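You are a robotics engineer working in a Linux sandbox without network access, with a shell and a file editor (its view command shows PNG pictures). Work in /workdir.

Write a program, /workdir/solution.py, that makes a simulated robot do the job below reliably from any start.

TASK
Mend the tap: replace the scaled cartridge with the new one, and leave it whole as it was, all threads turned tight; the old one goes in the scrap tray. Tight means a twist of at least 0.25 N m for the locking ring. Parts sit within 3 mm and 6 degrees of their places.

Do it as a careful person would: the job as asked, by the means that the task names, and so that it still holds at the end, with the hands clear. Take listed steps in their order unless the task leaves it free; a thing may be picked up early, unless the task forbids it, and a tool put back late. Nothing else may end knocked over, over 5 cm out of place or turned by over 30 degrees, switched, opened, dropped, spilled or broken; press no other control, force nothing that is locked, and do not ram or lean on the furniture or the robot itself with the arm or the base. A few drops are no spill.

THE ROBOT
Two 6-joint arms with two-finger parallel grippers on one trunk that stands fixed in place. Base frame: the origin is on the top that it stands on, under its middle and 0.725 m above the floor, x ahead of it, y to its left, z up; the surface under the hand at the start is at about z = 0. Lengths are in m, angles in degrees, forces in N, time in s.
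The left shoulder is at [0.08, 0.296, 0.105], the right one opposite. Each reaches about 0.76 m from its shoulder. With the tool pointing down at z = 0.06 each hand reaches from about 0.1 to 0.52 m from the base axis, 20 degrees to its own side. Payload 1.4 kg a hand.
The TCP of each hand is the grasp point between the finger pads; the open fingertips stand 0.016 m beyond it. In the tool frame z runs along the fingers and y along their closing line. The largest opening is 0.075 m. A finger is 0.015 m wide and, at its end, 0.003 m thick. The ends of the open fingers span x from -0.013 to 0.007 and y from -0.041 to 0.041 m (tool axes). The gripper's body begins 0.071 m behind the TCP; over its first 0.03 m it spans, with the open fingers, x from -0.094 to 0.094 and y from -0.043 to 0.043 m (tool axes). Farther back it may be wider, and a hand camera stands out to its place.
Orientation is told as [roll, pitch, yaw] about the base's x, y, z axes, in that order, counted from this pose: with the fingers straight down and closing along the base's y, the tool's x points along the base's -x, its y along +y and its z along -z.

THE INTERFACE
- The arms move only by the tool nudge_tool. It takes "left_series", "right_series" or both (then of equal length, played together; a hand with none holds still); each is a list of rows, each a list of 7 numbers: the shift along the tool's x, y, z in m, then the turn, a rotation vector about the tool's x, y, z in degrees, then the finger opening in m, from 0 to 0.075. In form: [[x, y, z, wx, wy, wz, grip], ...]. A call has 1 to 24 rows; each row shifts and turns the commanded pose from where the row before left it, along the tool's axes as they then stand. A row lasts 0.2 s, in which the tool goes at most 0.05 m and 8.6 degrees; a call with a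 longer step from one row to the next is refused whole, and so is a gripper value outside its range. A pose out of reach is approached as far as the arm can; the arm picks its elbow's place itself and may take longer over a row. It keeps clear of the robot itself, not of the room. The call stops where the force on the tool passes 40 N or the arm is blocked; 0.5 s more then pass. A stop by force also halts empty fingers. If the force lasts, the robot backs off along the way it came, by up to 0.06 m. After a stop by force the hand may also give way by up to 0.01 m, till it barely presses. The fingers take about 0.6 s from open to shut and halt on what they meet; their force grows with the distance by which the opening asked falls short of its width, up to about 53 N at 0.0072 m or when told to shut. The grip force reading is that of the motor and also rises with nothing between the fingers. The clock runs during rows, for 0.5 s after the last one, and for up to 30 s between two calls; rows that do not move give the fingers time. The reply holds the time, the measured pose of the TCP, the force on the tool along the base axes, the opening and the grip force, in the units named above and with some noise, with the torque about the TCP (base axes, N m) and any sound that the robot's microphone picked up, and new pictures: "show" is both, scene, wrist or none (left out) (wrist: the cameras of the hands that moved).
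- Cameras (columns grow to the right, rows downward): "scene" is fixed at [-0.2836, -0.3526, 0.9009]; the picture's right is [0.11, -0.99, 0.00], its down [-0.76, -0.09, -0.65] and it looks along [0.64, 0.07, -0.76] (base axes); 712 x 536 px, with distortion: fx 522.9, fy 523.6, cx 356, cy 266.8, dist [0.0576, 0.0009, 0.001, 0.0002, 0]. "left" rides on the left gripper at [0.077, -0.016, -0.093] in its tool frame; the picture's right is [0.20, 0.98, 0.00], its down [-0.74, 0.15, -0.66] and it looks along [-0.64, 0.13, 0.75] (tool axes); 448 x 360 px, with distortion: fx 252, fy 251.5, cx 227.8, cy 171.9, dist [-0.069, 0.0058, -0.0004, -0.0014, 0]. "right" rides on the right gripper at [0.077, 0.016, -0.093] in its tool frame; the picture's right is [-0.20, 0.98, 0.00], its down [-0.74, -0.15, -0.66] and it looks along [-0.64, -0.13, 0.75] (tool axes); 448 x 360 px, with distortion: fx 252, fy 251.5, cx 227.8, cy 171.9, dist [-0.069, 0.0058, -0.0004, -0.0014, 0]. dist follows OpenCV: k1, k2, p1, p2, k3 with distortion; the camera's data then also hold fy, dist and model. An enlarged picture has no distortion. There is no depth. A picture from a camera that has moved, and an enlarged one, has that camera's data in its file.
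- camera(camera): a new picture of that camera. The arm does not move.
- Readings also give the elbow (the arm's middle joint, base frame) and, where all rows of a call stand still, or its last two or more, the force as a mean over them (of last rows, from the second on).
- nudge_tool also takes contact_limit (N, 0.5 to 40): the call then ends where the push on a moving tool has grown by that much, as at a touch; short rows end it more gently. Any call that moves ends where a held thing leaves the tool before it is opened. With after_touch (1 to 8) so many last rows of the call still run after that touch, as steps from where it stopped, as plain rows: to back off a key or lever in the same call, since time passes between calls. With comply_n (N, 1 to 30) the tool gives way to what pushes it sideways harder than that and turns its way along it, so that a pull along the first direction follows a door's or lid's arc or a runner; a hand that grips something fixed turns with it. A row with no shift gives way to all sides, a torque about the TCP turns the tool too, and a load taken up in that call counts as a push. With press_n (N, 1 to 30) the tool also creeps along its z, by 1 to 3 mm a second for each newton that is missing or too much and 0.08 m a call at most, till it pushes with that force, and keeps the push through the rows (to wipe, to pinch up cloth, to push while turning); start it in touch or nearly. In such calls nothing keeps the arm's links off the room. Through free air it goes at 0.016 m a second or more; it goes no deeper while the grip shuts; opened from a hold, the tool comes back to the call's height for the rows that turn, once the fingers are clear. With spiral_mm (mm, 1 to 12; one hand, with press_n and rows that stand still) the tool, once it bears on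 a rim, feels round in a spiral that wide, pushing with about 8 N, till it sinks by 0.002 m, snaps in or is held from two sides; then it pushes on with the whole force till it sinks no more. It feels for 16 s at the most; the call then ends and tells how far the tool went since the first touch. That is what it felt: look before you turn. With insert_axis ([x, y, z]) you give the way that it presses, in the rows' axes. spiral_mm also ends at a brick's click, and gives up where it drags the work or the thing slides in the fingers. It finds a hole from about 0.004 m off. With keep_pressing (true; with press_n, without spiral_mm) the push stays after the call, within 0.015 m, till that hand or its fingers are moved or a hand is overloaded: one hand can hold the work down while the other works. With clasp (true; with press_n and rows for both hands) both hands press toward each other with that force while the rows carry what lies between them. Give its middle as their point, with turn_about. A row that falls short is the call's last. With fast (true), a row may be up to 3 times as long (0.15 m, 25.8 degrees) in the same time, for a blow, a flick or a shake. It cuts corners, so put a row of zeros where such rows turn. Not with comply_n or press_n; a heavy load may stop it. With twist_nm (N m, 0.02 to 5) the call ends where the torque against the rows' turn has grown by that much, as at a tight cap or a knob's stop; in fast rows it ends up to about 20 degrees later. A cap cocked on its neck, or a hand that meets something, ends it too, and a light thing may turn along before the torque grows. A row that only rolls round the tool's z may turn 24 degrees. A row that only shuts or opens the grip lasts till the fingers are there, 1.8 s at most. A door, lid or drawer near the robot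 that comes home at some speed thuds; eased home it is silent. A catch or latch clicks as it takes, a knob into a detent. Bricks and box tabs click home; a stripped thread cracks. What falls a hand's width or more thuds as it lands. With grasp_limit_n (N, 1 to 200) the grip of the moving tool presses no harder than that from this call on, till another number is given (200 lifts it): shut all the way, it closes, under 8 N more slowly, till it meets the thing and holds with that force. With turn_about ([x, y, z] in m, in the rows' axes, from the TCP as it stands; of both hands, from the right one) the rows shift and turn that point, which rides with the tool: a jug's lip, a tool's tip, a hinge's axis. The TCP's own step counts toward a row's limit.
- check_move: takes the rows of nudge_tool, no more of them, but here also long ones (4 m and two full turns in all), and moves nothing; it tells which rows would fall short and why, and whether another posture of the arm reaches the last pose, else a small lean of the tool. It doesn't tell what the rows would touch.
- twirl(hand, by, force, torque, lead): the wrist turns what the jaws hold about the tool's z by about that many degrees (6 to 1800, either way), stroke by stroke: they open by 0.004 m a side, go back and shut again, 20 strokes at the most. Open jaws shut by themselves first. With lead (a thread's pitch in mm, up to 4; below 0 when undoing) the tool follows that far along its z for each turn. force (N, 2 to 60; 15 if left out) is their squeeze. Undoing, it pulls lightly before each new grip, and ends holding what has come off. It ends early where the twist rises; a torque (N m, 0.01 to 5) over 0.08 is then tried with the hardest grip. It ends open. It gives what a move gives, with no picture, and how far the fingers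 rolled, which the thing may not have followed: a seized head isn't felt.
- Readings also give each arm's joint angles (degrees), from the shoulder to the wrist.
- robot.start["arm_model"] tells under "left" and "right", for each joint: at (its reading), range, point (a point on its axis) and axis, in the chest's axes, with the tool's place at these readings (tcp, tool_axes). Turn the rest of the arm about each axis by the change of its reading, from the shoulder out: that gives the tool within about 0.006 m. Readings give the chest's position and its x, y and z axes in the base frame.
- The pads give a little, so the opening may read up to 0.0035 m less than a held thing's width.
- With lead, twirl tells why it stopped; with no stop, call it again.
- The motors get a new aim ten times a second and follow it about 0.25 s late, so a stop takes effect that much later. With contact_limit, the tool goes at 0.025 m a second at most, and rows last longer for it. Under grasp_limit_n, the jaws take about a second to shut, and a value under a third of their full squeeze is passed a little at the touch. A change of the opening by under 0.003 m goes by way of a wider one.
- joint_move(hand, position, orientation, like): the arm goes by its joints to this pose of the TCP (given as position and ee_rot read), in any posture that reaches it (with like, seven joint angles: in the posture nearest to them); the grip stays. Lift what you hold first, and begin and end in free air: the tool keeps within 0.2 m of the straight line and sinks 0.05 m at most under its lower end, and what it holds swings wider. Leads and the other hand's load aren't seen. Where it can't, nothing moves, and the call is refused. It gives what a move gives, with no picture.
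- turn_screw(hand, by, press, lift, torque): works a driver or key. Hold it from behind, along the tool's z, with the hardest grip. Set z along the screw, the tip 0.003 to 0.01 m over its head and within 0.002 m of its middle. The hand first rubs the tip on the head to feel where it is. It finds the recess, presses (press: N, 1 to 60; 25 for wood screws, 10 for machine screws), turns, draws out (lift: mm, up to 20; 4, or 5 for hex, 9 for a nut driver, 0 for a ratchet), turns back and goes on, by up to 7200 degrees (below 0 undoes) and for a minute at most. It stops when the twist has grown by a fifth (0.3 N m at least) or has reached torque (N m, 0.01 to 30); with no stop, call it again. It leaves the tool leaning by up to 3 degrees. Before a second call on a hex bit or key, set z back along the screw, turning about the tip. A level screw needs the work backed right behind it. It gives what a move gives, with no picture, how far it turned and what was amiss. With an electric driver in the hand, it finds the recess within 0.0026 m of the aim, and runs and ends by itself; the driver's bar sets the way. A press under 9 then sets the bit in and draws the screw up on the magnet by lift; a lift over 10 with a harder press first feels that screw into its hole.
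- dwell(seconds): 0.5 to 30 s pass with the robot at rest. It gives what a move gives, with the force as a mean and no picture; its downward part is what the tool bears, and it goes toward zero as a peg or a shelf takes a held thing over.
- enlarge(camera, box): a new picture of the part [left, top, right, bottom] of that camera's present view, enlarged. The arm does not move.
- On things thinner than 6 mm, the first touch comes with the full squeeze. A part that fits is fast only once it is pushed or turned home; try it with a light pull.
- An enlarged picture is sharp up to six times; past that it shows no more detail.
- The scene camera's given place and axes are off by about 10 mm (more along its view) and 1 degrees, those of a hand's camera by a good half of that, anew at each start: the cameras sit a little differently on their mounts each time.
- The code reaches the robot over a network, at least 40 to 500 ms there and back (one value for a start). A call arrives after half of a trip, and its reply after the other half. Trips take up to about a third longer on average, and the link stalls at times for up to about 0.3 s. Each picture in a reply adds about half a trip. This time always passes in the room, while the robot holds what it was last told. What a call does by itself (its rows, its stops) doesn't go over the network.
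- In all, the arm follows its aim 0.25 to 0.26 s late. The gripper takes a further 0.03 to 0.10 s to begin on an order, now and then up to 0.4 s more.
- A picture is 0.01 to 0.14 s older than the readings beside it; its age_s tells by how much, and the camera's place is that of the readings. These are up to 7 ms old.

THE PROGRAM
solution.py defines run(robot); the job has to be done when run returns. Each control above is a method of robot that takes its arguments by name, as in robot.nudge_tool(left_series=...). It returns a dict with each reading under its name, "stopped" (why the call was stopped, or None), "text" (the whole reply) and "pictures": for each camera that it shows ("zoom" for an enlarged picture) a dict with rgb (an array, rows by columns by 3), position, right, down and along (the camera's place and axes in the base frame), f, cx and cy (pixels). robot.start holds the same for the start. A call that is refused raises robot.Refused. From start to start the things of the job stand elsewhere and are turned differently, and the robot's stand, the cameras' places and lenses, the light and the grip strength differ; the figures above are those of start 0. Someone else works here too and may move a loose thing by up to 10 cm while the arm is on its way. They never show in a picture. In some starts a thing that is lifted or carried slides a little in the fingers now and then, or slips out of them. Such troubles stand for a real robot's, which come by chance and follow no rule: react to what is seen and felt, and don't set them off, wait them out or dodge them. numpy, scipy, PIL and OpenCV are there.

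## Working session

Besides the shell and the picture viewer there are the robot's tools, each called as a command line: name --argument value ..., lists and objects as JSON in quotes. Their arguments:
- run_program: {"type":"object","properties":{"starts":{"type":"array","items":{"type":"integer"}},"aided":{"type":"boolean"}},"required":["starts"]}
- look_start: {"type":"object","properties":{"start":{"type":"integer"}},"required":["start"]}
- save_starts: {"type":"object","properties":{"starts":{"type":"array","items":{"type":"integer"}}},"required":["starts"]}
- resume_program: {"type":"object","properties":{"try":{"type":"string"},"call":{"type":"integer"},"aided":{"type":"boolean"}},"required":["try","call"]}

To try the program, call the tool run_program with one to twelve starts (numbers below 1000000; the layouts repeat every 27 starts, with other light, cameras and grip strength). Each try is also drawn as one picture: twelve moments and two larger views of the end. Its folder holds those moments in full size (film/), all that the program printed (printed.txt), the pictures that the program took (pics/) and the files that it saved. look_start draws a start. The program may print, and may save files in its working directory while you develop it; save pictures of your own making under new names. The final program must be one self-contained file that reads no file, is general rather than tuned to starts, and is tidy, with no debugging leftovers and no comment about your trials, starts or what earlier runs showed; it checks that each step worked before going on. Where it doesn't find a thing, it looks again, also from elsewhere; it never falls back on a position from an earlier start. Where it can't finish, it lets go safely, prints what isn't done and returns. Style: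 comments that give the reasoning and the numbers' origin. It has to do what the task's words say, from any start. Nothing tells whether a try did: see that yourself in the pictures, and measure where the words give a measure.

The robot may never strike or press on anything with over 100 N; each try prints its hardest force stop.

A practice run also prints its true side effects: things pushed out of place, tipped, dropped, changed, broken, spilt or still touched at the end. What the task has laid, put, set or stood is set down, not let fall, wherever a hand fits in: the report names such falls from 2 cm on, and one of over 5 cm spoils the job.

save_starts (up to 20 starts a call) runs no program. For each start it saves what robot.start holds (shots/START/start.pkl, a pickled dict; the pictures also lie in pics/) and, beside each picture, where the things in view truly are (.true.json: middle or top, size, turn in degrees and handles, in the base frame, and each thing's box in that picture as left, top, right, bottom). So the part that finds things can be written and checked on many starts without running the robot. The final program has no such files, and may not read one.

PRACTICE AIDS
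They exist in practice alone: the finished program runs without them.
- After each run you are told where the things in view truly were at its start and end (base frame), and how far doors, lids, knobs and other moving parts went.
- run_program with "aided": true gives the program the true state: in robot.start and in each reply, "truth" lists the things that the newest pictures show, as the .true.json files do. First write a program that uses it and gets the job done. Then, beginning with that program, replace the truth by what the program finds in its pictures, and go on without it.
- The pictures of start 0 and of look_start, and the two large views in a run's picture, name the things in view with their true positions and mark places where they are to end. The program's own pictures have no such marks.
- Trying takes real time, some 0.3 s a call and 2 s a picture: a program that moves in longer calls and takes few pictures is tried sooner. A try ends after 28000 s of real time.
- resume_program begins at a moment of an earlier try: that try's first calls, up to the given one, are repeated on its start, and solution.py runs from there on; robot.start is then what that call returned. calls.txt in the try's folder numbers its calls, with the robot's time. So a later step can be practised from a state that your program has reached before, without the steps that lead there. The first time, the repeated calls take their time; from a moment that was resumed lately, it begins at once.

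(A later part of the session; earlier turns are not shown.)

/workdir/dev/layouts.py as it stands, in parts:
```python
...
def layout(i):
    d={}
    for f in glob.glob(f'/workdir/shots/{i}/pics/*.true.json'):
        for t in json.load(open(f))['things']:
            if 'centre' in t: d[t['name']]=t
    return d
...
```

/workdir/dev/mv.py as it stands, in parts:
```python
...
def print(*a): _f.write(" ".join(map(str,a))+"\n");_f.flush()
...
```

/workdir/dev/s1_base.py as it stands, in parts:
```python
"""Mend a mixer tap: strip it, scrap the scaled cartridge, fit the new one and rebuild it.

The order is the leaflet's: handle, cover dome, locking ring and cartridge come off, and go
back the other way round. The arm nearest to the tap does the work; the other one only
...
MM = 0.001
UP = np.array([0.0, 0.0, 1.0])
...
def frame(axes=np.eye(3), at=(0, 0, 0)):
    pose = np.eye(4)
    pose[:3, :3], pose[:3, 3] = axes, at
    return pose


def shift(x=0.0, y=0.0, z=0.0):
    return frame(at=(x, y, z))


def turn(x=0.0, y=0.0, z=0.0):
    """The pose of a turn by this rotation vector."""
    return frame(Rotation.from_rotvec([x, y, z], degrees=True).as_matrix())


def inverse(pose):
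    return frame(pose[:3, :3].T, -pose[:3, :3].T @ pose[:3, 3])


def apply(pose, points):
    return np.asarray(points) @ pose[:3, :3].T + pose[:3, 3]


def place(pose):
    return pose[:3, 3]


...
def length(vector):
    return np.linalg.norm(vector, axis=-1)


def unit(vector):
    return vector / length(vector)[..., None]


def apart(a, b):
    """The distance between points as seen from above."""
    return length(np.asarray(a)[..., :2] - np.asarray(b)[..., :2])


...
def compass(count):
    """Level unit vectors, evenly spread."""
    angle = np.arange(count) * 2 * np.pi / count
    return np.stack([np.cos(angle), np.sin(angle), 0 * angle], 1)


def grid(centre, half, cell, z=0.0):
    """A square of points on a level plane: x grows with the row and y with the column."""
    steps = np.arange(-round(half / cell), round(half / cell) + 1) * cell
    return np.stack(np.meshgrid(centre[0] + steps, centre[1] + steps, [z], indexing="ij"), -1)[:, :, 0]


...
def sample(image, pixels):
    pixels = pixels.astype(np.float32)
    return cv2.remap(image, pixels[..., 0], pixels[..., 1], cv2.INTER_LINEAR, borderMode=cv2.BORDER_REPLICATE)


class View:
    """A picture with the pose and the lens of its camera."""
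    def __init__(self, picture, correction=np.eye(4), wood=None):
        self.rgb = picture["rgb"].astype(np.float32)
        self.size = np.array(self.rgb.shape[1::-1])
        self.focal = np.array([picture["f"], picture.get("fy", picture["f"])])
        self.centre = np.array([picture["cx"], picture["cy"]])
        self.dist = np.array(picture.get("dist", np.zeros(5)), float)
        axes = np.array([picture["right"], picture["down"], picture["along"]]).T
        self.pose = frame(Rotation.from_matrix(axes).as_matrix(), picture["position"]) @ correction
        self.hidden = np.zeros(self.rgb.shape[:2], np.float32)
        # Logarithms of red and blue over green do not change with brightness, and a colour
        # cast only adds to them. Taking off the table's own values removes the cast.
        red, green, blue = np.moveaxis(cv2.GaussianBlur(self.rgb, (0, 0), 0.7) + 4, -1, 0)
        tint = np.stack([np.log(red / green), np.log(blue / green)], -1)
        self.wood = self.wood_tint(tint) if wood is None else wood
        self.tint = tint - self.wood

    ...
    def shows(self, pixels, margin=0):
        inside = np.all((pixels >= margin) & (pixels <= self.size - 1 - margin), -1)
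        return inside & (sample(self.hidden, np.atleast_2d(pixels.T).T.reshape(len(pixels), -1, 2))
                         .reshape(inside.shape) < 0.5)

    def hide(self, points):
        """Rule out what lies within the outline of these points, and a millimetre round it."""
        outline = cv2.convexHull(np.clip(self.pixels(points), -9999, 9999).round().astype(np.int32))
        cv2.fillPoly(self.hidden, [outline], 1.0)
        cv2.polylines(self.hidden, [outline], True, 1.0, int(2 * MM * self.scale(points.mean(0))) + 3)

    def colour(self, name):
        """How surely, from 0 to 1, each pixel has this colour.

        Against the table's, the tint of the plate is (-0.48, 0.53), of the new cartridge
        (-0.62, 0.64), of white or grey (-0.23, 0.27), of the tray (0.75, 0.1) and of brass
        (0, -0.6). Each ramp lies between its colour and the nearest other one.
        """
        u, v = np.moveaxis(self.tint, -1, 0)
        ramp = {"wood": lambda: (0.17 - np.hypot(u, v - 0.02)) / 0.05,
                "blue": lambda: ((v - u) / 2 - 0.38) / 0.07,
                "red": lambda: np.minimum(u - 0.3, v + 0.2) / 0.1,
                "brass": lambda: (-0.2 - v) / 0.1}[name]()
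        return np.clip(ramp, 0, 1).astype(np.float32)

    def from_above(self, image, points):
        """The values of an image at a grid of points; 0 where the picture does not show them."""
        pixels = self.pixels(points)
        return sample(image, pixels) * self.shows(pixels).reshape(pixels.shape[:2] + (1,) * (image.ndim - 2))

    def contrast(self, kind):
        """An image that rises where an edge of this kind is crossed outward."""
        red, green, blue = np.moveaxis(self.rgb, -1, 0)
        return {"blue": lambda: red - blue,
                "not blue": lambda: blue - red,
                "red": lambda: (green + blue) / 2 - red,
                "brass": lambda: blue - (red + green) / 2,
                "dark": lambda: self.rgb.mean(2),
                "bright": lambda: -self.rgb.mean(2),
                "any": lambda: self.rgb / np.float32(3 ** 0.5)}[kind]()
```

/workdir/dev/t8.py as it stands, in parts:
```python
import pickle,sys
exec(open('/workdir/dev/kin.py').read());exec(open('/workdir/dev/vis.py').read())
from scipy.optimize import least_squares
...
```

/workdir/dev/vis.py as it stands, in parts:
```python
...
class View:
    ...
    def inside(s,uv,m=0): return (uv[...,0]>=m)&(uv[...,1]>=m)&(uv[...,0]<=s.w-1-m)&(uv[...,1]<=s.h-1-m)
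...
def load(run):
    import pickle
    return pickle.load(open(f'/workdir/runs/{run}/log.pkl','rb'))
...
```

View /tmp/m.png

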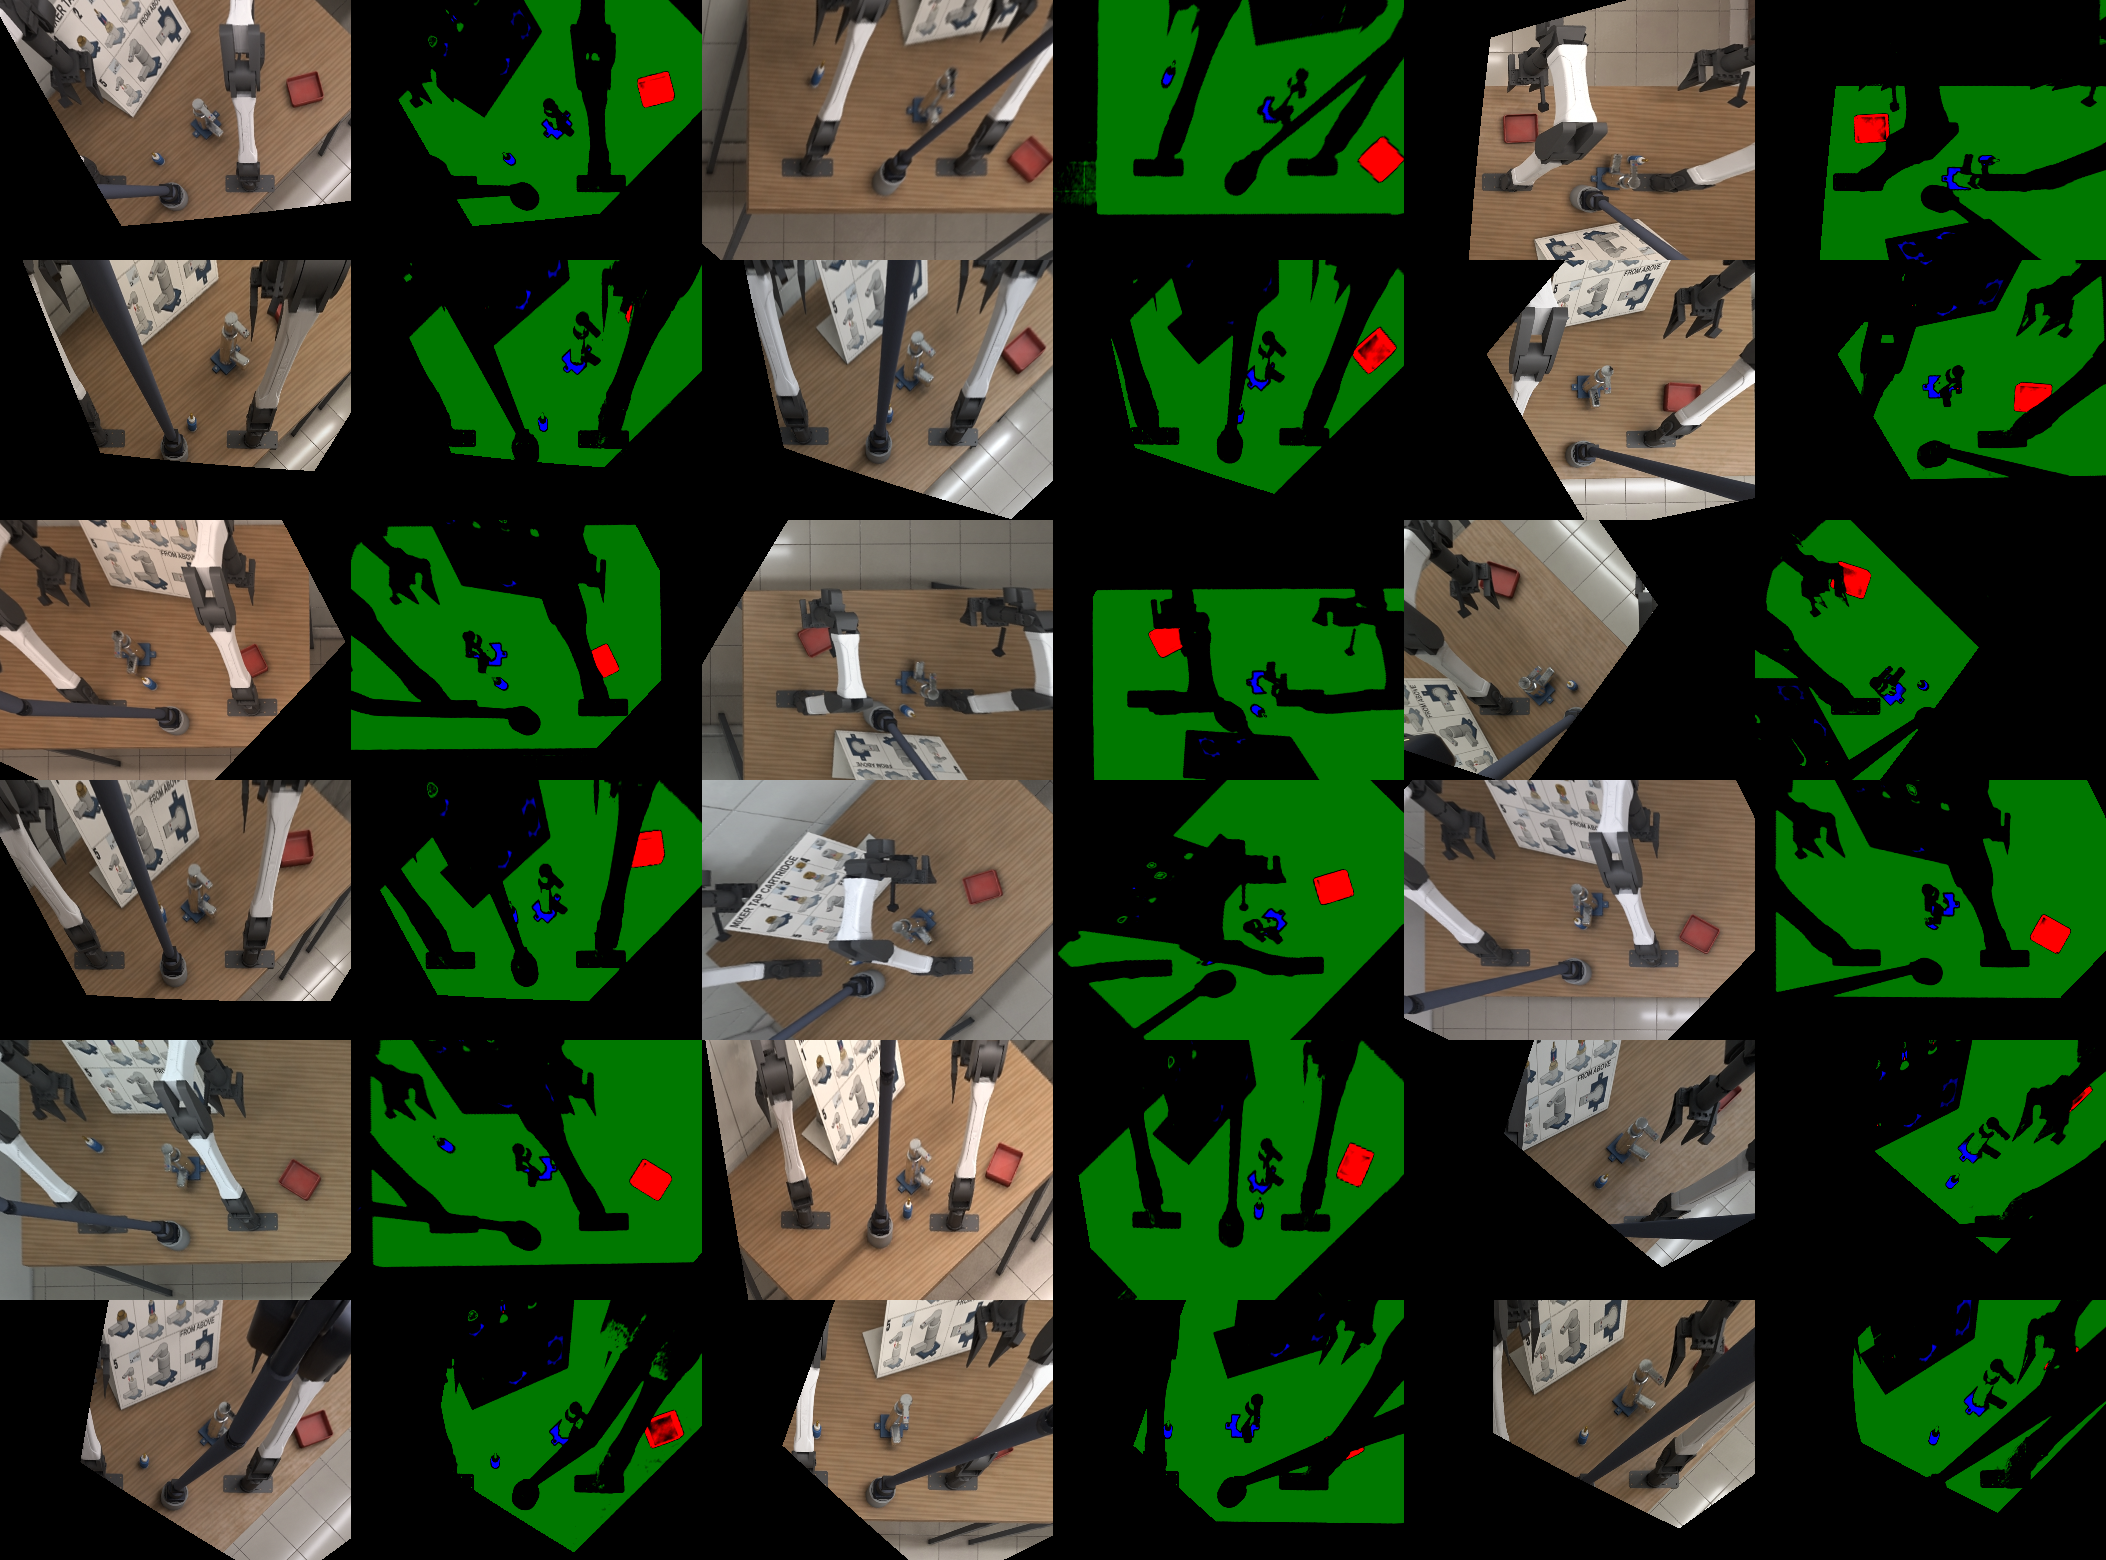

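```bash
cd /workdir; python3 - <<'E'
s=open('dev/s1_base.py').read()
s=s.replace('''        inside = np.all((pixels >= margin) & (pixels <= self.size - 1 - margin), -1)
        return inside & (sample(self.hidden, np.atleast_2d(pixels.T).T.reshape(len(pixels), -1, 2))
                         .reshape(inside.shape) < 0.5)
''','''        inside = np.all((pixels >= margin) & (pixels <= self.size - 1 - margin), -1)
        column, row = np.moveaxis(np.clip(pixels, 0, self.size - 1).round().astype(int), -1, 0)
        return inside & (self.hidden[row, column] == 0)
''')
s=s.replace("self.hidden = np.zeros(self.rgb.shape[:2], np.float32)","self.hidden = np.zeros(self.rgb.shape[:2], np.uint8)")
s=s.replace("cv2.fillPoly(self.hidden, [outline], 1.0)","cv2.fillPoly(self.hidden, [outline], 1)").replace("[outline], True, 1.0,","[outline], True, 1,")
s=s.replace('np.minimum(u - 0.3, v + 0.2) / 0.1','np.minimum(u - 0.17, v + 0.15) / 0.08')
s=s.replace('''        pixels = self.pixels(points)
        return sample(image, pixels) * self.shows(pixels).reshape(pixels.shape[:2] + (1,) * (image.ndim - 2))
''','''        pixels = self.pixels(points)
        return sample(image, pixels) * self.shows(pixels)
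''')
s=s.replace('''                "red": lambda: (green + blue) / 2 - red,
''','''                "red": lambda: (green + blue) / 2 - red,
''')
open('dev/s1_base.py','w').write(s)
E
cat > dev/s2_fit.py <<'E'


# ---------------------------------------------------------------------------- outlines
# An outline is a function of the camera's place, in the thing's own frame, and gives a list
# of Edges. Its sizes are in millimetres.

class Edges:
    """Points on an edge, with the edge's direction and its outward side at each."""

    def __init__(self, points, along, outward, kind, seen=True):
        self.points, self.kind = points, kind
        self.along = np.broadcast_to(along, points.shape)
        self.outward = np.broadcast_to(outward, points.shape)
        self.seen = np.broadcast_to(seen, len(points)).copy()


def side(eye, start, end, top, bevel, kind, count):
    """The visible edge of a slab's rounded side, which runs anticlockwise from start to end."""
    start, end = np.array([*start, 0.0]), np.array([*end, 0.0])
    along = unit(end - start)
    out = np.cross(along, UP)
    points = np.linspace(start, end, count + 2)[1:-1] - bevel * out
    normal = unit(np.cross(points[0] + UP * top - eye, along))
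    normal *= np.sign(normal @ out)
    height = top - bevel if normal[2] > 0 else bevel
    return Edges(points + UP * height + bevel * normal, along, normal, kind)


def rim(eye, radius, z, kind, count, half=None, bevel=0.0, at=(0, 0)):
    """A level circle, or only its "near" or "far" half. A rounded one is seen where rays graze it."""
    out = compass(count)
    along = np.cross(UP, out)
    points = out * (radius - bevel) + [*at, z - bevel]
    normal = unit(np.cross(points - eye, along))
    normal *= np.sign((normal * out).sum(1))[:, None]
    far = ((points - eye) * out).sum(1) > 0
    return Edges(points + bevel * normal, along, normal, kind, half is None or far == (half == "far"))


def flanks(eye, radius, low, high, kind, count):
    """The two straight edges of an upright cylinder."""
    distance = length(eye[:2])
    angle = np.arctan2(eye[1], eye[0]) + np.arccos(min(1, radius / distance)) * np.repeat([-1, 1], count)
    out = np.stack([np.cos(angle), np.sin(angle), 0 * angle], 1)
    heights = np.tile(np.linspace(low, high, count), 2)
    return Edges(out * radius + np.outer(heights, UP), UP, out, kind, distance > radius)


def behind_post(edges, eye, radius, low, high):
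    """Mark as unseen what an upright cylinder on the axis hides."""
    for edge in edges:
        points, ray = edge.points, eye - edge.points
        span = np.sort((np.array([low, high]) - points[:, 2:]) / (ray[:, 2:] + 1e-9), 1)
        first, last = np.maximum(span[:, 0], 0), np.minimum(span[:, 1], 1)
        nearest = -(points[:, :2] * ray[:, :2]).sum(1) / (length(ray[:, :2]) ** 2 + 1e-9)
        gap = length((points + np.clip(nearest, first, last)[:, None] * ray)[:, :2])
        edge.seen &= (first >= last) | (gap > radius)
    return edges


def behind_box(edges, eye, low, high):
    """Mark as unseen what a box with these corners hides."""
    for edge in edges:
        span = np.sort((np.array([low, high])[:, None] - edge.points) / (eye - edge.points + 1e-9), 0)
        edge.seen &= np.maximum(span[0].max(1), 0) >= np.minimum(span[1].min(1), 1)
    return edges


def raised(outline, eye, z):
    """The edges of a thing whose foot is at this height."""
    edges = outline(eye - UP * z)
    for edge in edges:
        edge.points = edge.points + UP * z
    return edges


def stem_outline(eye):
    return [flanks(eye, 4.42, 48, 63, "any", 6), rim(eye, 4.42, 65.8, "any", 16, "far", 2.5)]


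def neck_outline(eye):
    neck = [rim(eye, 12, 46, "bright", 32, "far", 1.1), flanks(eye, 12, 41, 44, "bright", 2)]
    return behind_post(neck, eye, 5.5, 46, 67) + stem_outline(eye)


def cartridge_outline(eye, body, collar, foot):
    edges = [rim(eye, 17.5, foot, body, 48, "near"), flanks(eye, 17.5, 9, 33, body, 10),
             rim(eye, 17.5, 35.4, body, 48, "far", 1.1)]
    edges = behind_post(edges, eye, 13, 36, 47) + [rim(eye, 12, 35.4, collar, 32, "near")]
    return behind_post(edges, eye, 5.5, 46, 67) + neck_outline(eye)


def new_cartridge_outline(eye):
    return cartridge_outline(eye, "blue", "not blue", 7.35)  # the blue begins over a white foot


def old_cartridge_outline(eye):
    return cartridge_outline(eye, "any", "bright", 0)


def ring_outline(eye):
    return [rim(eye, 25, 26, "any", 64), rim(eye, 13, 26, "any", 40),
            rim(eye, 25, 0, "any", 64, "near"), flanks(eye, 25, 2, 23, "any", 6)]


def dome_outline(eye):
    return [rim(eye, 28.5, 33.15, "any", 64, "far", 4.15), rim(eye, 12.96, 35.4, "any", 40),
            rim(eye, 28.5, 0, "any", 64, "near"), flanks(eye, 28.5, 2, 29, "any", 6)]


def handle_outline(eye):
    """The hub, the lever along -y, and the blue and the red dot on it."""
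    hub = rim(eye, 21.2, 25.4, "any", 64, "far", 1.9)
    hub.seen &= (hub.points[:, 1] > 0) | (np.abs(hub.points[:, 0]) > 14)
    corners = [(-11, -26), (-11, -78), (11, -78), (11, -26)]
    lever = [side(eye - UP * 17, a, b, 9, 2, "any", count) for a, b, count in zip(corners, corners[1:], (14, 6, 14))]
    for edge in lever:
        edge.points = edge.points + UP * 17
    dots = [rim(eye, 3, 26.3, kind, 16, at=(x, -62.6)) for x, kind in ((5, "blue"), (-5, "red"))]
    return [hub] + lever + dots


def plate_outline(eye):
    """The blue plate, its two lugs along x and their bolts, as far as the tap's body leaves them in view."""
    edges = []
    for sign in (1, -1):
        for start, end, top, count in (((45, -45), (45, -14), 6, 10), ((45, 14), (45, 45), 6, 10),
                                       ((45, 45), (-45, 45), 6, 30), ((49, -12.15), (67.45, -12.15), 3.8, 7),
                                       ((67.45, -12.15), (67.45, 12.15), 3.8, 8), ((67.45, 12.15), (49, 12.15), 3.8, 7)):
            edges.append(side(eye, sign * np.array(start), sign * np.array(end), top, 1.3, "blue", count))
        edges.append(rim(eye, 4.5, 6.8, "bright", 12, "far", at=(sign * 57.3, 0)))
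    behind_box(edges, eye, (-43, -43, 0), (43, 43, 6))
    behind_box(edges, eye, (-19, -103, 18), (19, 0, 54))  # the spout
    return behind_post(edges, eye, 32, 0, 62)


# One finger, going round from its inner root over the tip to its outer root; y counts from the pad.
FINGER = np.array([[-26.2, 0.4, -10.5], [-5.1, -0.1, 13.4], [5.6, 0.2, 14.2],
                   [6.5, 2.6, 13.9], [6.6, 7.5, -13.5], [6.7, 19.9, -43.6]])


def fingers_outline(eye, opening):
    edges = []
    for sign in (-1, 1):
        corners = (FINGER + [0, opening / MM / 2, 0]) * [1, sign, 1]
        for start, end, count in zip(corners, corners[1:], (14, 5, 2, 10, 10)):
            points, along = np.linspace(start, end, count + 2)[1:-1], unit(end - start)
            edges.append(Edges(points, along, unit(-sign * np.cross(points - eye, along)), "dark"))
    return edges


def finger_points(opening):
    """The corners of the two fingers up to their roots, in the tool's frame."""
    corners = np.vstack([FINGER, [[7, 35, -70], [-40, 0, -45]]]) * MM + [0, opening / 2, 0]
    return corners, corners * [1, -1, 1]


# ---------------------------------------------------------------------------- fitting

def project(view, outline, pose):
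    """For each kind of edge: its points that are in sight, their pixels and their outward normals."""
    edges = outline(apply(inverse(pose), view.eye) / MM)
    for kind in sorted({edge.kind for edge in edges if edge.seen.any()}):
        points, along, outward = (MM * np.concatenate([getattr(edge, name)[edge.seen] for edge in edges
                                                       if edge.kind == kind])
                                  for name in ("points", "along", "outward"))
        pixels, ahead, outside = (view.pixels(apply(pose, points + 0.1 * step)) for step in (0, along, outward))
        normals = unit(ahead - pixels + 1e-9)[:, ::-1] * [1, -1]
        yield kind, points, pixels, normals * np.sign((normals * (outside - pixels)).sum(1))[:, None]


def nearest_rise(image, pixels, normals, reach):
    """How far along each normal the image rises most, near ones preferred, and how steeply."""
    steps = np.arange(-np.ceil(reach) - 4, np.ceil(reach) + 5)
    lines = pixels[:, None] + steps[None, :, None] * normals[:, None]
    across = (normals[:, ::-1] * [1, -1])[:, None]
    profile = sum(sample(image, lines + k * across) for k in (-1.5, 0, 1.5)) / 3
    slope = ndimage.gaussian_filter1d(profile, 1.0, axis=1, order=1)
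    if slope.ndim == 3:
        slope = length(slope)
    merit = slope * np.exp(-0.5 * (steps / (1.2 * reach)) ** 2) * (np.abs(steps) <= reach)
    merit *= slope >= ndimage.maximum_filter1d(slope, 3, axis=1)
    line, best = np.arange(len(pixels)), np.clip(np.argmax(merit, 1), 1, len(steps) - 2)
    before, peak, after = (slope[line, best + k] for k in (-1, 0, 1))
    between = np.clip(0.5 * (before - after) / np.minimum(before - 2 * peak + after, -1e-6), -1, 1)
    return steps[best] + between, merit[line, best]


def slide(view, outline, pose, span):
    """The pose, moved across the line of sight to where its edges of known sense match best."""
    scale = view.scale(place(pose))
    stride = max(1.0, span * scale / 20)
    moves = grid((0, 0), span * scale, stride)[..., :2].reshape(-1, 1, 2)
    score = np.zeros(len(moves))
    for kind, _, pixels, normals in project(view, outline, pose):
        if kind != "any":
            width = max(2.0, 1.5 * stride)
            image, tried = cv2.GaussianBlur(view.contrast(kind), (0, 0), width / 2), pixels + moves
            rise = sample(image, tried + width * normals) - sample(image, tried - width * normals)
            score += (np.clip(rise, -40, 60) * view.shows(tried)).sum(1)  # no single edge may decide
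    return shift(*view.pose[:3, :2] @ moves[np.argmax(score), 0] / scale) @ pose


def fit(view, outline, guess, play, reach=0.005, pivot=None):
    """Move an outline onto the edges in a picture.

    play is how far the guess may be off along and about the axes of the pivot (its own, if
    none is given). Returns the pose, and which share and number of the points in sight lie
    on an edge of the picture.
    """
    pivot = guess if pivot is None else pivot
    play, change = np.array(play, float), np.zeros(6)
    scale = view.scale(place(guess))

    def posed(change):
        step = change * play
        return pivot @ shift(*step[:3]) @ turn(*step[3:]) @ inverse(pivot) @ guess

    def misses(change):
        return ((view.pixels(apply(posed(change), points)) - targets) * normals).sum(1)

    for search in np.clip(np.geomspace(reach, 0.0007, 6) * scale, 1.5, 60):
        found = []
        for kind, points, pixels, normals in project(view, outline, posed(change)):
            offset, slope = nearest_rise(view.contrast(kind), pixels, normals, search)
            # The cameras' grain gives slopes of up to 1.5 grey levels a pixel.
            weight = np.clip((slope - 1.5) / 3, 0, 1)
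            keep = view.shows(pixels, 3)
            found.append([item[keep] for item in (points, pixels + offset[:, None] * normals, normals, weight)])
        points, targets, normals, weights = (np.concatenate(item) for item in zip(*found))
        if len(points) < 12:
            return guess, 0.0, 0
        for tolerance in np.maximum(0.5, search * np.array([0.6, 0.6, 0.25, 0.25, 0.25])):
            miss = misses(change)
            slopes = np.stack([(misses(change + 1e-3 * axis) - miss) / 1e-3 for axis in np.eye(6)], 1)
            # Wrong edges fade out; neighbouring points err alike, so four count as one.
            weight = weights / (1 + (miss / tolerance) ** 2) ** 2 / tolerance ** 2 / 4
            change -= np.linalg.solve(slopes.T @ (weight[:, None] * slopes) + np.eye(6),
                                      slopes.T @ (weight * miss) + change)
    matched = (np.abs(misses(change)) < max(0.7, 0.0003 * scale)) & (weights > 0)
    return posed(change), matched.mean(), matched.sum()


# ---------------------------------------------------------------------------- the parts

class Part:
    """A part of the tap. Its frame is at the middle of its foot; sizes are given in millimetres.

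    grip: the TCP's height over the foot, such that the fingertips, 16 mm lower, stay clear of
        the table and of the spout. seat: the foot's height on the tap. entry: the foot's
        height where the part begins to be guided. circles: radius and height of what shows
        of it from above.
    """

    def __init__(self, name, outline, radius, height, grip, seat, entry, circles):
        self.name, self.outline = name, outline
        self.radius, self.height, self.grip = radius * MM, height * MM, grip * MM
        self.seat, self.entry, self.circles = seat * MM, entry * MM, np.array(circles) * MM

    def blocks(self):
        """Sets of points whose hulls together hold the part."""
        foot = compass(24) * self.radius
        if self in (OLD, NEW):
            return [np.vstack([foot, foot + UP * 0.036, foot * 0.25 + UP * self.height])]
        body = np.vstack([foot, foot + UP * self.height])
        lever = np.array([[x, y, z] for x in (-12, 12) for y in (-79, 0) for z in (16, 27)]) * MM
        return [body, lever] if self is HANDLE else [body]


CARTRIDGE = dict(radius=17.5, height=66, grip=39, seat=42, entry=62, circles=[(17.3, 35), (11.7, 45.5), (4, 65)])
OLD = Part("scaled cartridge", old_cartridge_outline, **CARTRIDGE)
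NEW = Part("new cartridge", new_cartridge_outline, **CARTRIDGE)
RING = Part("locking ring", ring_outline, 25, 26, grip=22, seat=56, entry=67, circles=[(25, 26), (13, 26)])
DOME = Part("cover dome", dome_outline, 28.5, 36, grip=24, seat=52, entry=82, circles=[(28, 32), (13, 35.4)])
HANDLE = Part("handle", handle_outline, 22, 27, grip=22, seat=89, entry=108, circles=[(21, 25)])


def tap_outline(stack, trusted=True):
    """The outline of the tap with these parts on it; the top one only hides, unless it is trusted."""
    def outline(eye):
        edges = plate_outline(eye)
        known = stack if trusted else stack[:-1]
        if DOME not in stack:
            edges.append(rim(eye, 28, 52, "brass", 64, "near" if RING in stack else None))
            behind_post(edges, eye, 22, 53, 63)  # the thread
        if HANDLE in known:
            top = raised(handle_outline, eye, HANDLE.seat / MM)
        elif known and HANDLE not in stack:
            top = raised(stem_outline if RING in stack else neck_outline, eye, NEW.seat / MM)
        else:
            top = []
        for part in stack:
            behind_post(edges, eye, part.radius / MM + 2, part.seat / MM, (part.seat + part.height) / MM + 2)
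        if HANDLE in stack:
            behind_box(edges, eye, (-14, -81, 104), (14, 0, 117))
        return edges + top
    return outline


# ---------------------------------------------------------------------------- searching

def peaks(score, spacing, least, count):
    """The cells of the highest local maxima."""
    cells = np.argwhere((score >= ndimage.maximum_filter(score, spacing)) & (score > least))
    return [tuple(cell) for cell in sorted(cells, key=lambda cell: -score[tuple(cell)])[:count]]


TABLE_CELL = 0.005
TABLE = grid((0.25, 0), 0.85, TABLE_CELL)  # all that the arms can reach


def blue_spots(view):
    """Places on the table with something blue. The leaflet's drawings have no wood round them."""
    blue, wood = (view.from_above(view.colour(name), TABLE + UP * 0.01) for name in ("blue", "wood"))
    blue, wood = ndimage.gaussian_filter(blue, 2.0), ndimage.uniform_filter(wood, 25)
    return [TABLE[cell] for cell in peaks(blue * (wood > 0.15), 9, 0.12, 5)]


def guess_tap(view, near):
    """Where about this place the plate's shape best matches the blue; it may be half a turn off."""
    cell = 0.002
    area = grid(near, 0.16, cell, 0.005)
    image = view.from_above(view.colour("blue") - 0.5 * view.colour("wood"), area).astype(np.float32)
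    spots = grid((0, 0), 0.084, cell).reshape(-1, 3)
    best = (-np.inf, None)
    for yaw in range(0, 360, 6):
        local = apply(turn(z=-yaw), spots) / MM
        x, y = np.abs(local[:, :2]).T
        outside = np.minimum(np.maximum(x - 45, y - 45), np.maximum(x - 67, y - 12))
        # Chrome mirrors both blue and wood, so what lies behind the tap tells nothing.
        marks = [Edges(local + UP * 5, UP, UP, "blue", outside < 14)]
        eye = apply(turn(z=-yaw), view.eye - near) / MM
        behind_box(behind_post(marks, eye, 29, 0, 110), eye, (-15, -100, 20), (15, 0, 116))
        pattern = (np.where(outside < 0, 1, -0.5) * marks[0].seen).reshape(-1, int(len(spots) ** 0.5))
        score = cv2.matchTemplate(image, pattern.astype(np.float32), cv2.TM_CCORR) / np.abs(pattern).sum() ** 0.5
        row, column = np.array(np.unravel_index(np.argmax(score), score.shape)) + len(pattern) // 2
        if score.max() > best[0]:
            best = (score.max(), shift(*area[row, column, :2]) @ turn(z=yaw))
    return best[1]


def measure_tap(view, guess, stack):
    """Fit the tap to a rough guess. Returns its pose, or None if the picture does not bear it out."""
    fits = []
    for flip in (0, 180):
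        pose = slide(view, tap_outline(stack, False), guess @ turn(z=flip), 0.015)
        pose, _, _ = fit(view, tap_outline(stack, False), pose, [0.012] * 3 + [3, 3, 6], 0.007)
        fits.append(fit(view, tap_outline(stack), pose, [0.004] * 3 + [1.5] * 3, 0.004))
    pose, share, count = max(fits, key=lambda result: result[1])
    return pose if share > 0.5 and count > 50 else None


def round_spots(view, part, near, half):
    """Places about this one where edges, of either sense, run round the part's circles."""
    cell, scores = 0.001, []
    heights = np.linspace(-0.012, 0.012, 5)  # the table's height, as the hand's camera sees it, errs so much
    x, y = np.moveaxis(grid((0, 0), 0.032, cell)[..., :2], -1, 0)
    for height in heights:
        score = 0
        for radius, z in part.circles:
            pixels = view.pixels(grid(near, half, cell, height + z))
            image = sample(view.rgb, pixels)
            dx, dy = (ndimage.gaussian_filter(image, (1, 1, 0), order=order) for order in ((1, 0, 0), (0, 1, 0)))
            # An edge's doubled angle is the same for both senses. The wood's grain, under
            # 4 grey levels a millimetre, hardly counts.
            weight = ndimage.minimum_filter(view.shows(pixels), 5) / ((dx * dx + dy * dy).sum(2) + 3 * 4 ** 2)
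            band = np.exp(-0.5 * ((np.hypot(x, y) - radius) / 0.0007) ** 2)
            for field, wave in (((dx * dx - dy * dy).sum(2), np.cos), (2 * (dx * dy).sum(2), np.sin)):
                score = score + cv2.filter2D(field * weight, -1, band * wave(2 * np.arctan2(y, x)) / band.sum())
        scores.append(score / len(part.circles))
    area, level = grid(near, half, cell), np.argmax(scores, 0)
    return [area[spot] + UP * heights[level[spot]] for spot in peaks(np.max(scores, 0), 15, 0.15, 4)]


def lever_yaw(view, pose):
    """The turn of a handle standing here: its lever covers the wood and bears the two dots."""
    yaws = np.arange(0, 360, 2)

    def seen(image, points):
        return view.from_above(image, np.array([apply(pose @ turn(z=yaw), points) for yaw in yaws]))

    lever = MM * np.array([[x, y, 26] for x in (-7, 0, 7) for y in range(-72, -25, 6)])
    blue, red = (seen(view.colour(name), MM * np.array([[x, y, 26] for y in range(-68, -56, 2)]))
                 for name, x in (("blue", 5), ("red", -5)))
    return yaws[np.argmax(seen(1 - view.colour("wood"), lever).mean(1) + (blue + red).max(1))]


def has_colour(view, part, pose):
    """Tell the parts of like shape apart: only the ring is brass and only the new cartridge blue."""
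    radius, z = (0.015, 0.035) if part in (OLD, NEW) else (0.018, part.height)
    pixels = view.pixels(apply(pose, compass(24) * radius + UP * z))[None]
    name, owner = ("blue", NEW) if part in (OLD, NEW) else ("brass", RING)
    return (sample(view.colour(name), pixels).mean() > 0.3) == (part is owner)


def find_tray(view):
    """The middle of the largest red patch on the table, and which share of the tray that is."""
    area = TABLE + UP * 0.015
    labels, count = ndimage.label(ndimage.binary_closing(view.from_above(view.colour("red"), area) > 0.5))
    if not count:
        return None, 0.0
    patch = area[labels == 1 + np.argmax(np.bincount(labels.ravel())[1:])][:, :2].astype(np.float32)
    middle, _, _ = cv2.minAreaRect(patch)
    return np.array([*middle, 0.0]), cv2.contourArea(cv2.convexHull(patch)) / (0.13 * 0.11)
E
cat > dev/lib.py <<'E'
import sys,pickle,glob,json,time
sys.path.insert(0,'/workdir/dev')
for f in ('s1_base','s2_fit'): exec(compile(open(f'/workdir/dev/{f}.py').read(),f,'exec'))
from layouts import layout
np.set_printoptions(precision=1,suppress=True,linewidth=220)
def draw(view,outline,pose,scale=1,im=None,col=(0,255,0)):
    if im is None: im=cv2.resize(view.rgb.astype(np.uint8),None,fx=scale,fy=scale,interpolation=cv2.INTER_CUBIC)[...,::-1].copy()
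    for k,p,px,n in project(view,outline,pose):
        for u in px[view.shows(px)]: cv2.circle(im,tuple(int(a) for a in np.round(((u+.5)*scale-.5)*16)),10,col,-1,cv2.LINE_AA,4)
    return im
def sheet(ims,cols,out='/tmp/m.png',H=300):
    o=[]
    for im in ims:
        t=None
        if isinstance(im,tuple): im,t=im
        W=int(H*1.25);s=min(H/im.shape[0],W/im.shape[1]);im=cv2.resize(im,None,fx=s,fy=s,interpolation=cv2.INTER_AREA if s<1 else cv2.INTER_CUBIC)
        c=np.zeros((H,W,3),np.uint8);c[:im.shape[0],:im.shape[1]]=im[:H,:W]
        if t: cv2.putText(c,t,(3,12),0,0.45,(0,255,255),1)
        o.append(c)
    while len(o)%cols: o.append(o[0]*0)
    cv2.imwrite(out,np.vstack([np.hstack(o[i:i+cols]) for i in range(0,len(o),cols)]))
def eul(T): return Rotation.from_matrix(T[:3,:3]).as_euler('xyz',degrees=True)
E
cat > /tmp/c3.py <<'E'
exec(open('/workdir/dev/lib.py').read())
for i in range(27):
    s=pickle.load(open(f'/workdir/shots/{i}/start.pkl','rb'));d=layout(i);t0=time.time()
    v=View(s['pictures']['scene']);sp=blue_spots(v);tap=np.array(d['cover dome']['centre']);c=d.get('new cartridge',{'centre':[9,9,9]})['centre']
    o=''
    for p in sp:
        k='T' if apart(p,tap)<.09 else '?';k='C' if apart(p,c)<.04 else k;o+=k
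    p=[p for p in sp if apart(p,tap)<.09][0];g=guess_tap(v,p)
    m,sh=find_tray(v)
    print(i,o,(place(g)-tap)[:2]*1000,(eul(g)[2]-d['cover dome']['yaw']+90)%180-90,'tray',(m-d['scrap tray']['centre'])[:2]*1000 if m is not None else None,round(sh,2),'%.1fs'%(time.time()-t0))
E
python3 /tmp/c3.py
```

```text
0 TCT?? [-18.   0.] 3.0 tray [-21.1   8.9] 1.04 1.2s
1 CTT?? [-23.  12.] 3.0 tray [-34.7  20.4] 1.06 0.8s
2 ?T [ 61. -32.] 0.0 tray [ 52.7 -39.8] 1.3 1.1s
3 TTC?? [ -7. -12.] -1.4210854715202004e-14 tray [ -7.6 -10.2] 1.01 1.1s
4 TTC?? [10. -8.] 3.0 tray [-4.5 38.6] 0.07 1.1s
5 TC [15. -5.] 3.0 tray [12.2 -3.8] 1.18 0.8s
6 TT??? [-4. 14.] 0.0 tray [ 5.4 25.2] 0.88 0.8s
7 TC?T? [25.  9.] 3.0 tray [26.7 11.8] 1.03 0.8s
8 TCT?? [  3. -18.] 3.0 tray [  2.4 -32.2] 1.16 1.0s
9 CT?? [-12.  -3.] -3.0000000000000284 tray [-23.8  32.7] 0.44 1.1s
10 TTC?T [-33.  -6.] 0.0 tray [-18.5 -31.5] 0.61 0.9s
11 TCT? [ 9. 11.] -1.4210854715202004e-14 tray [ 1.5 16. ] 0.76 0.8s
12 TC??? [-23.   0.] 3.0 tray [-30.5  -8.5] 0.83 1.0s
13 TCT?? [33.  2.] 3.0 tray [33.6  0.6] 1.16 1.0s
14 TC??T [4. 6.] 3.0 tray [2.  1.5] 1.0 0.9s
15 TC??T [-5. 37.] 3.0 tray [-8.1 41.7] 1.12 0.8s
16 TT? [-23.  20.] -3.0000000000000284 tray [-17.6  21.1] 1.07 0.8s
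17 TTC?T [8. 2.] 0.0 tray [7.1 3.7] 1.02 0.8s
18 CTT?T [-9. -4.] 0.0 tray [-1.7 -8.4] 1.11 1.0s
19 TCT [-20.  -9.] 3.0 tray [-18.3  -8.5] 1.05 0.8s
20 ?T?? [-44.   4.] 0.0 tray [-49.6  21.1] 1.11 0.8s
21 CTT [ -8. -10.] 3.0 tray [-18.2  -6.4] 1.1 0.7s
22 TC??? [-26.  26.] -3.0000000000000284 tray [-63.3  19.7] 0.18 0.8s
23 TC??? [-14.   7.] -3.0000000000000284 tray [-21.5  13.7] 1.04 0.8s
24 TCT?? [-2. -6.] 0.0 tray [-36.4 -46.1] 0.09 0.8s
25 CT??T [ 6. -9.] 3.0 tray [-5.9 -3.2] 0.86 0.8s
26 TCT?? [3. 3.] 3.0 tray [ 69. -36.] 0.01 0.9s
```

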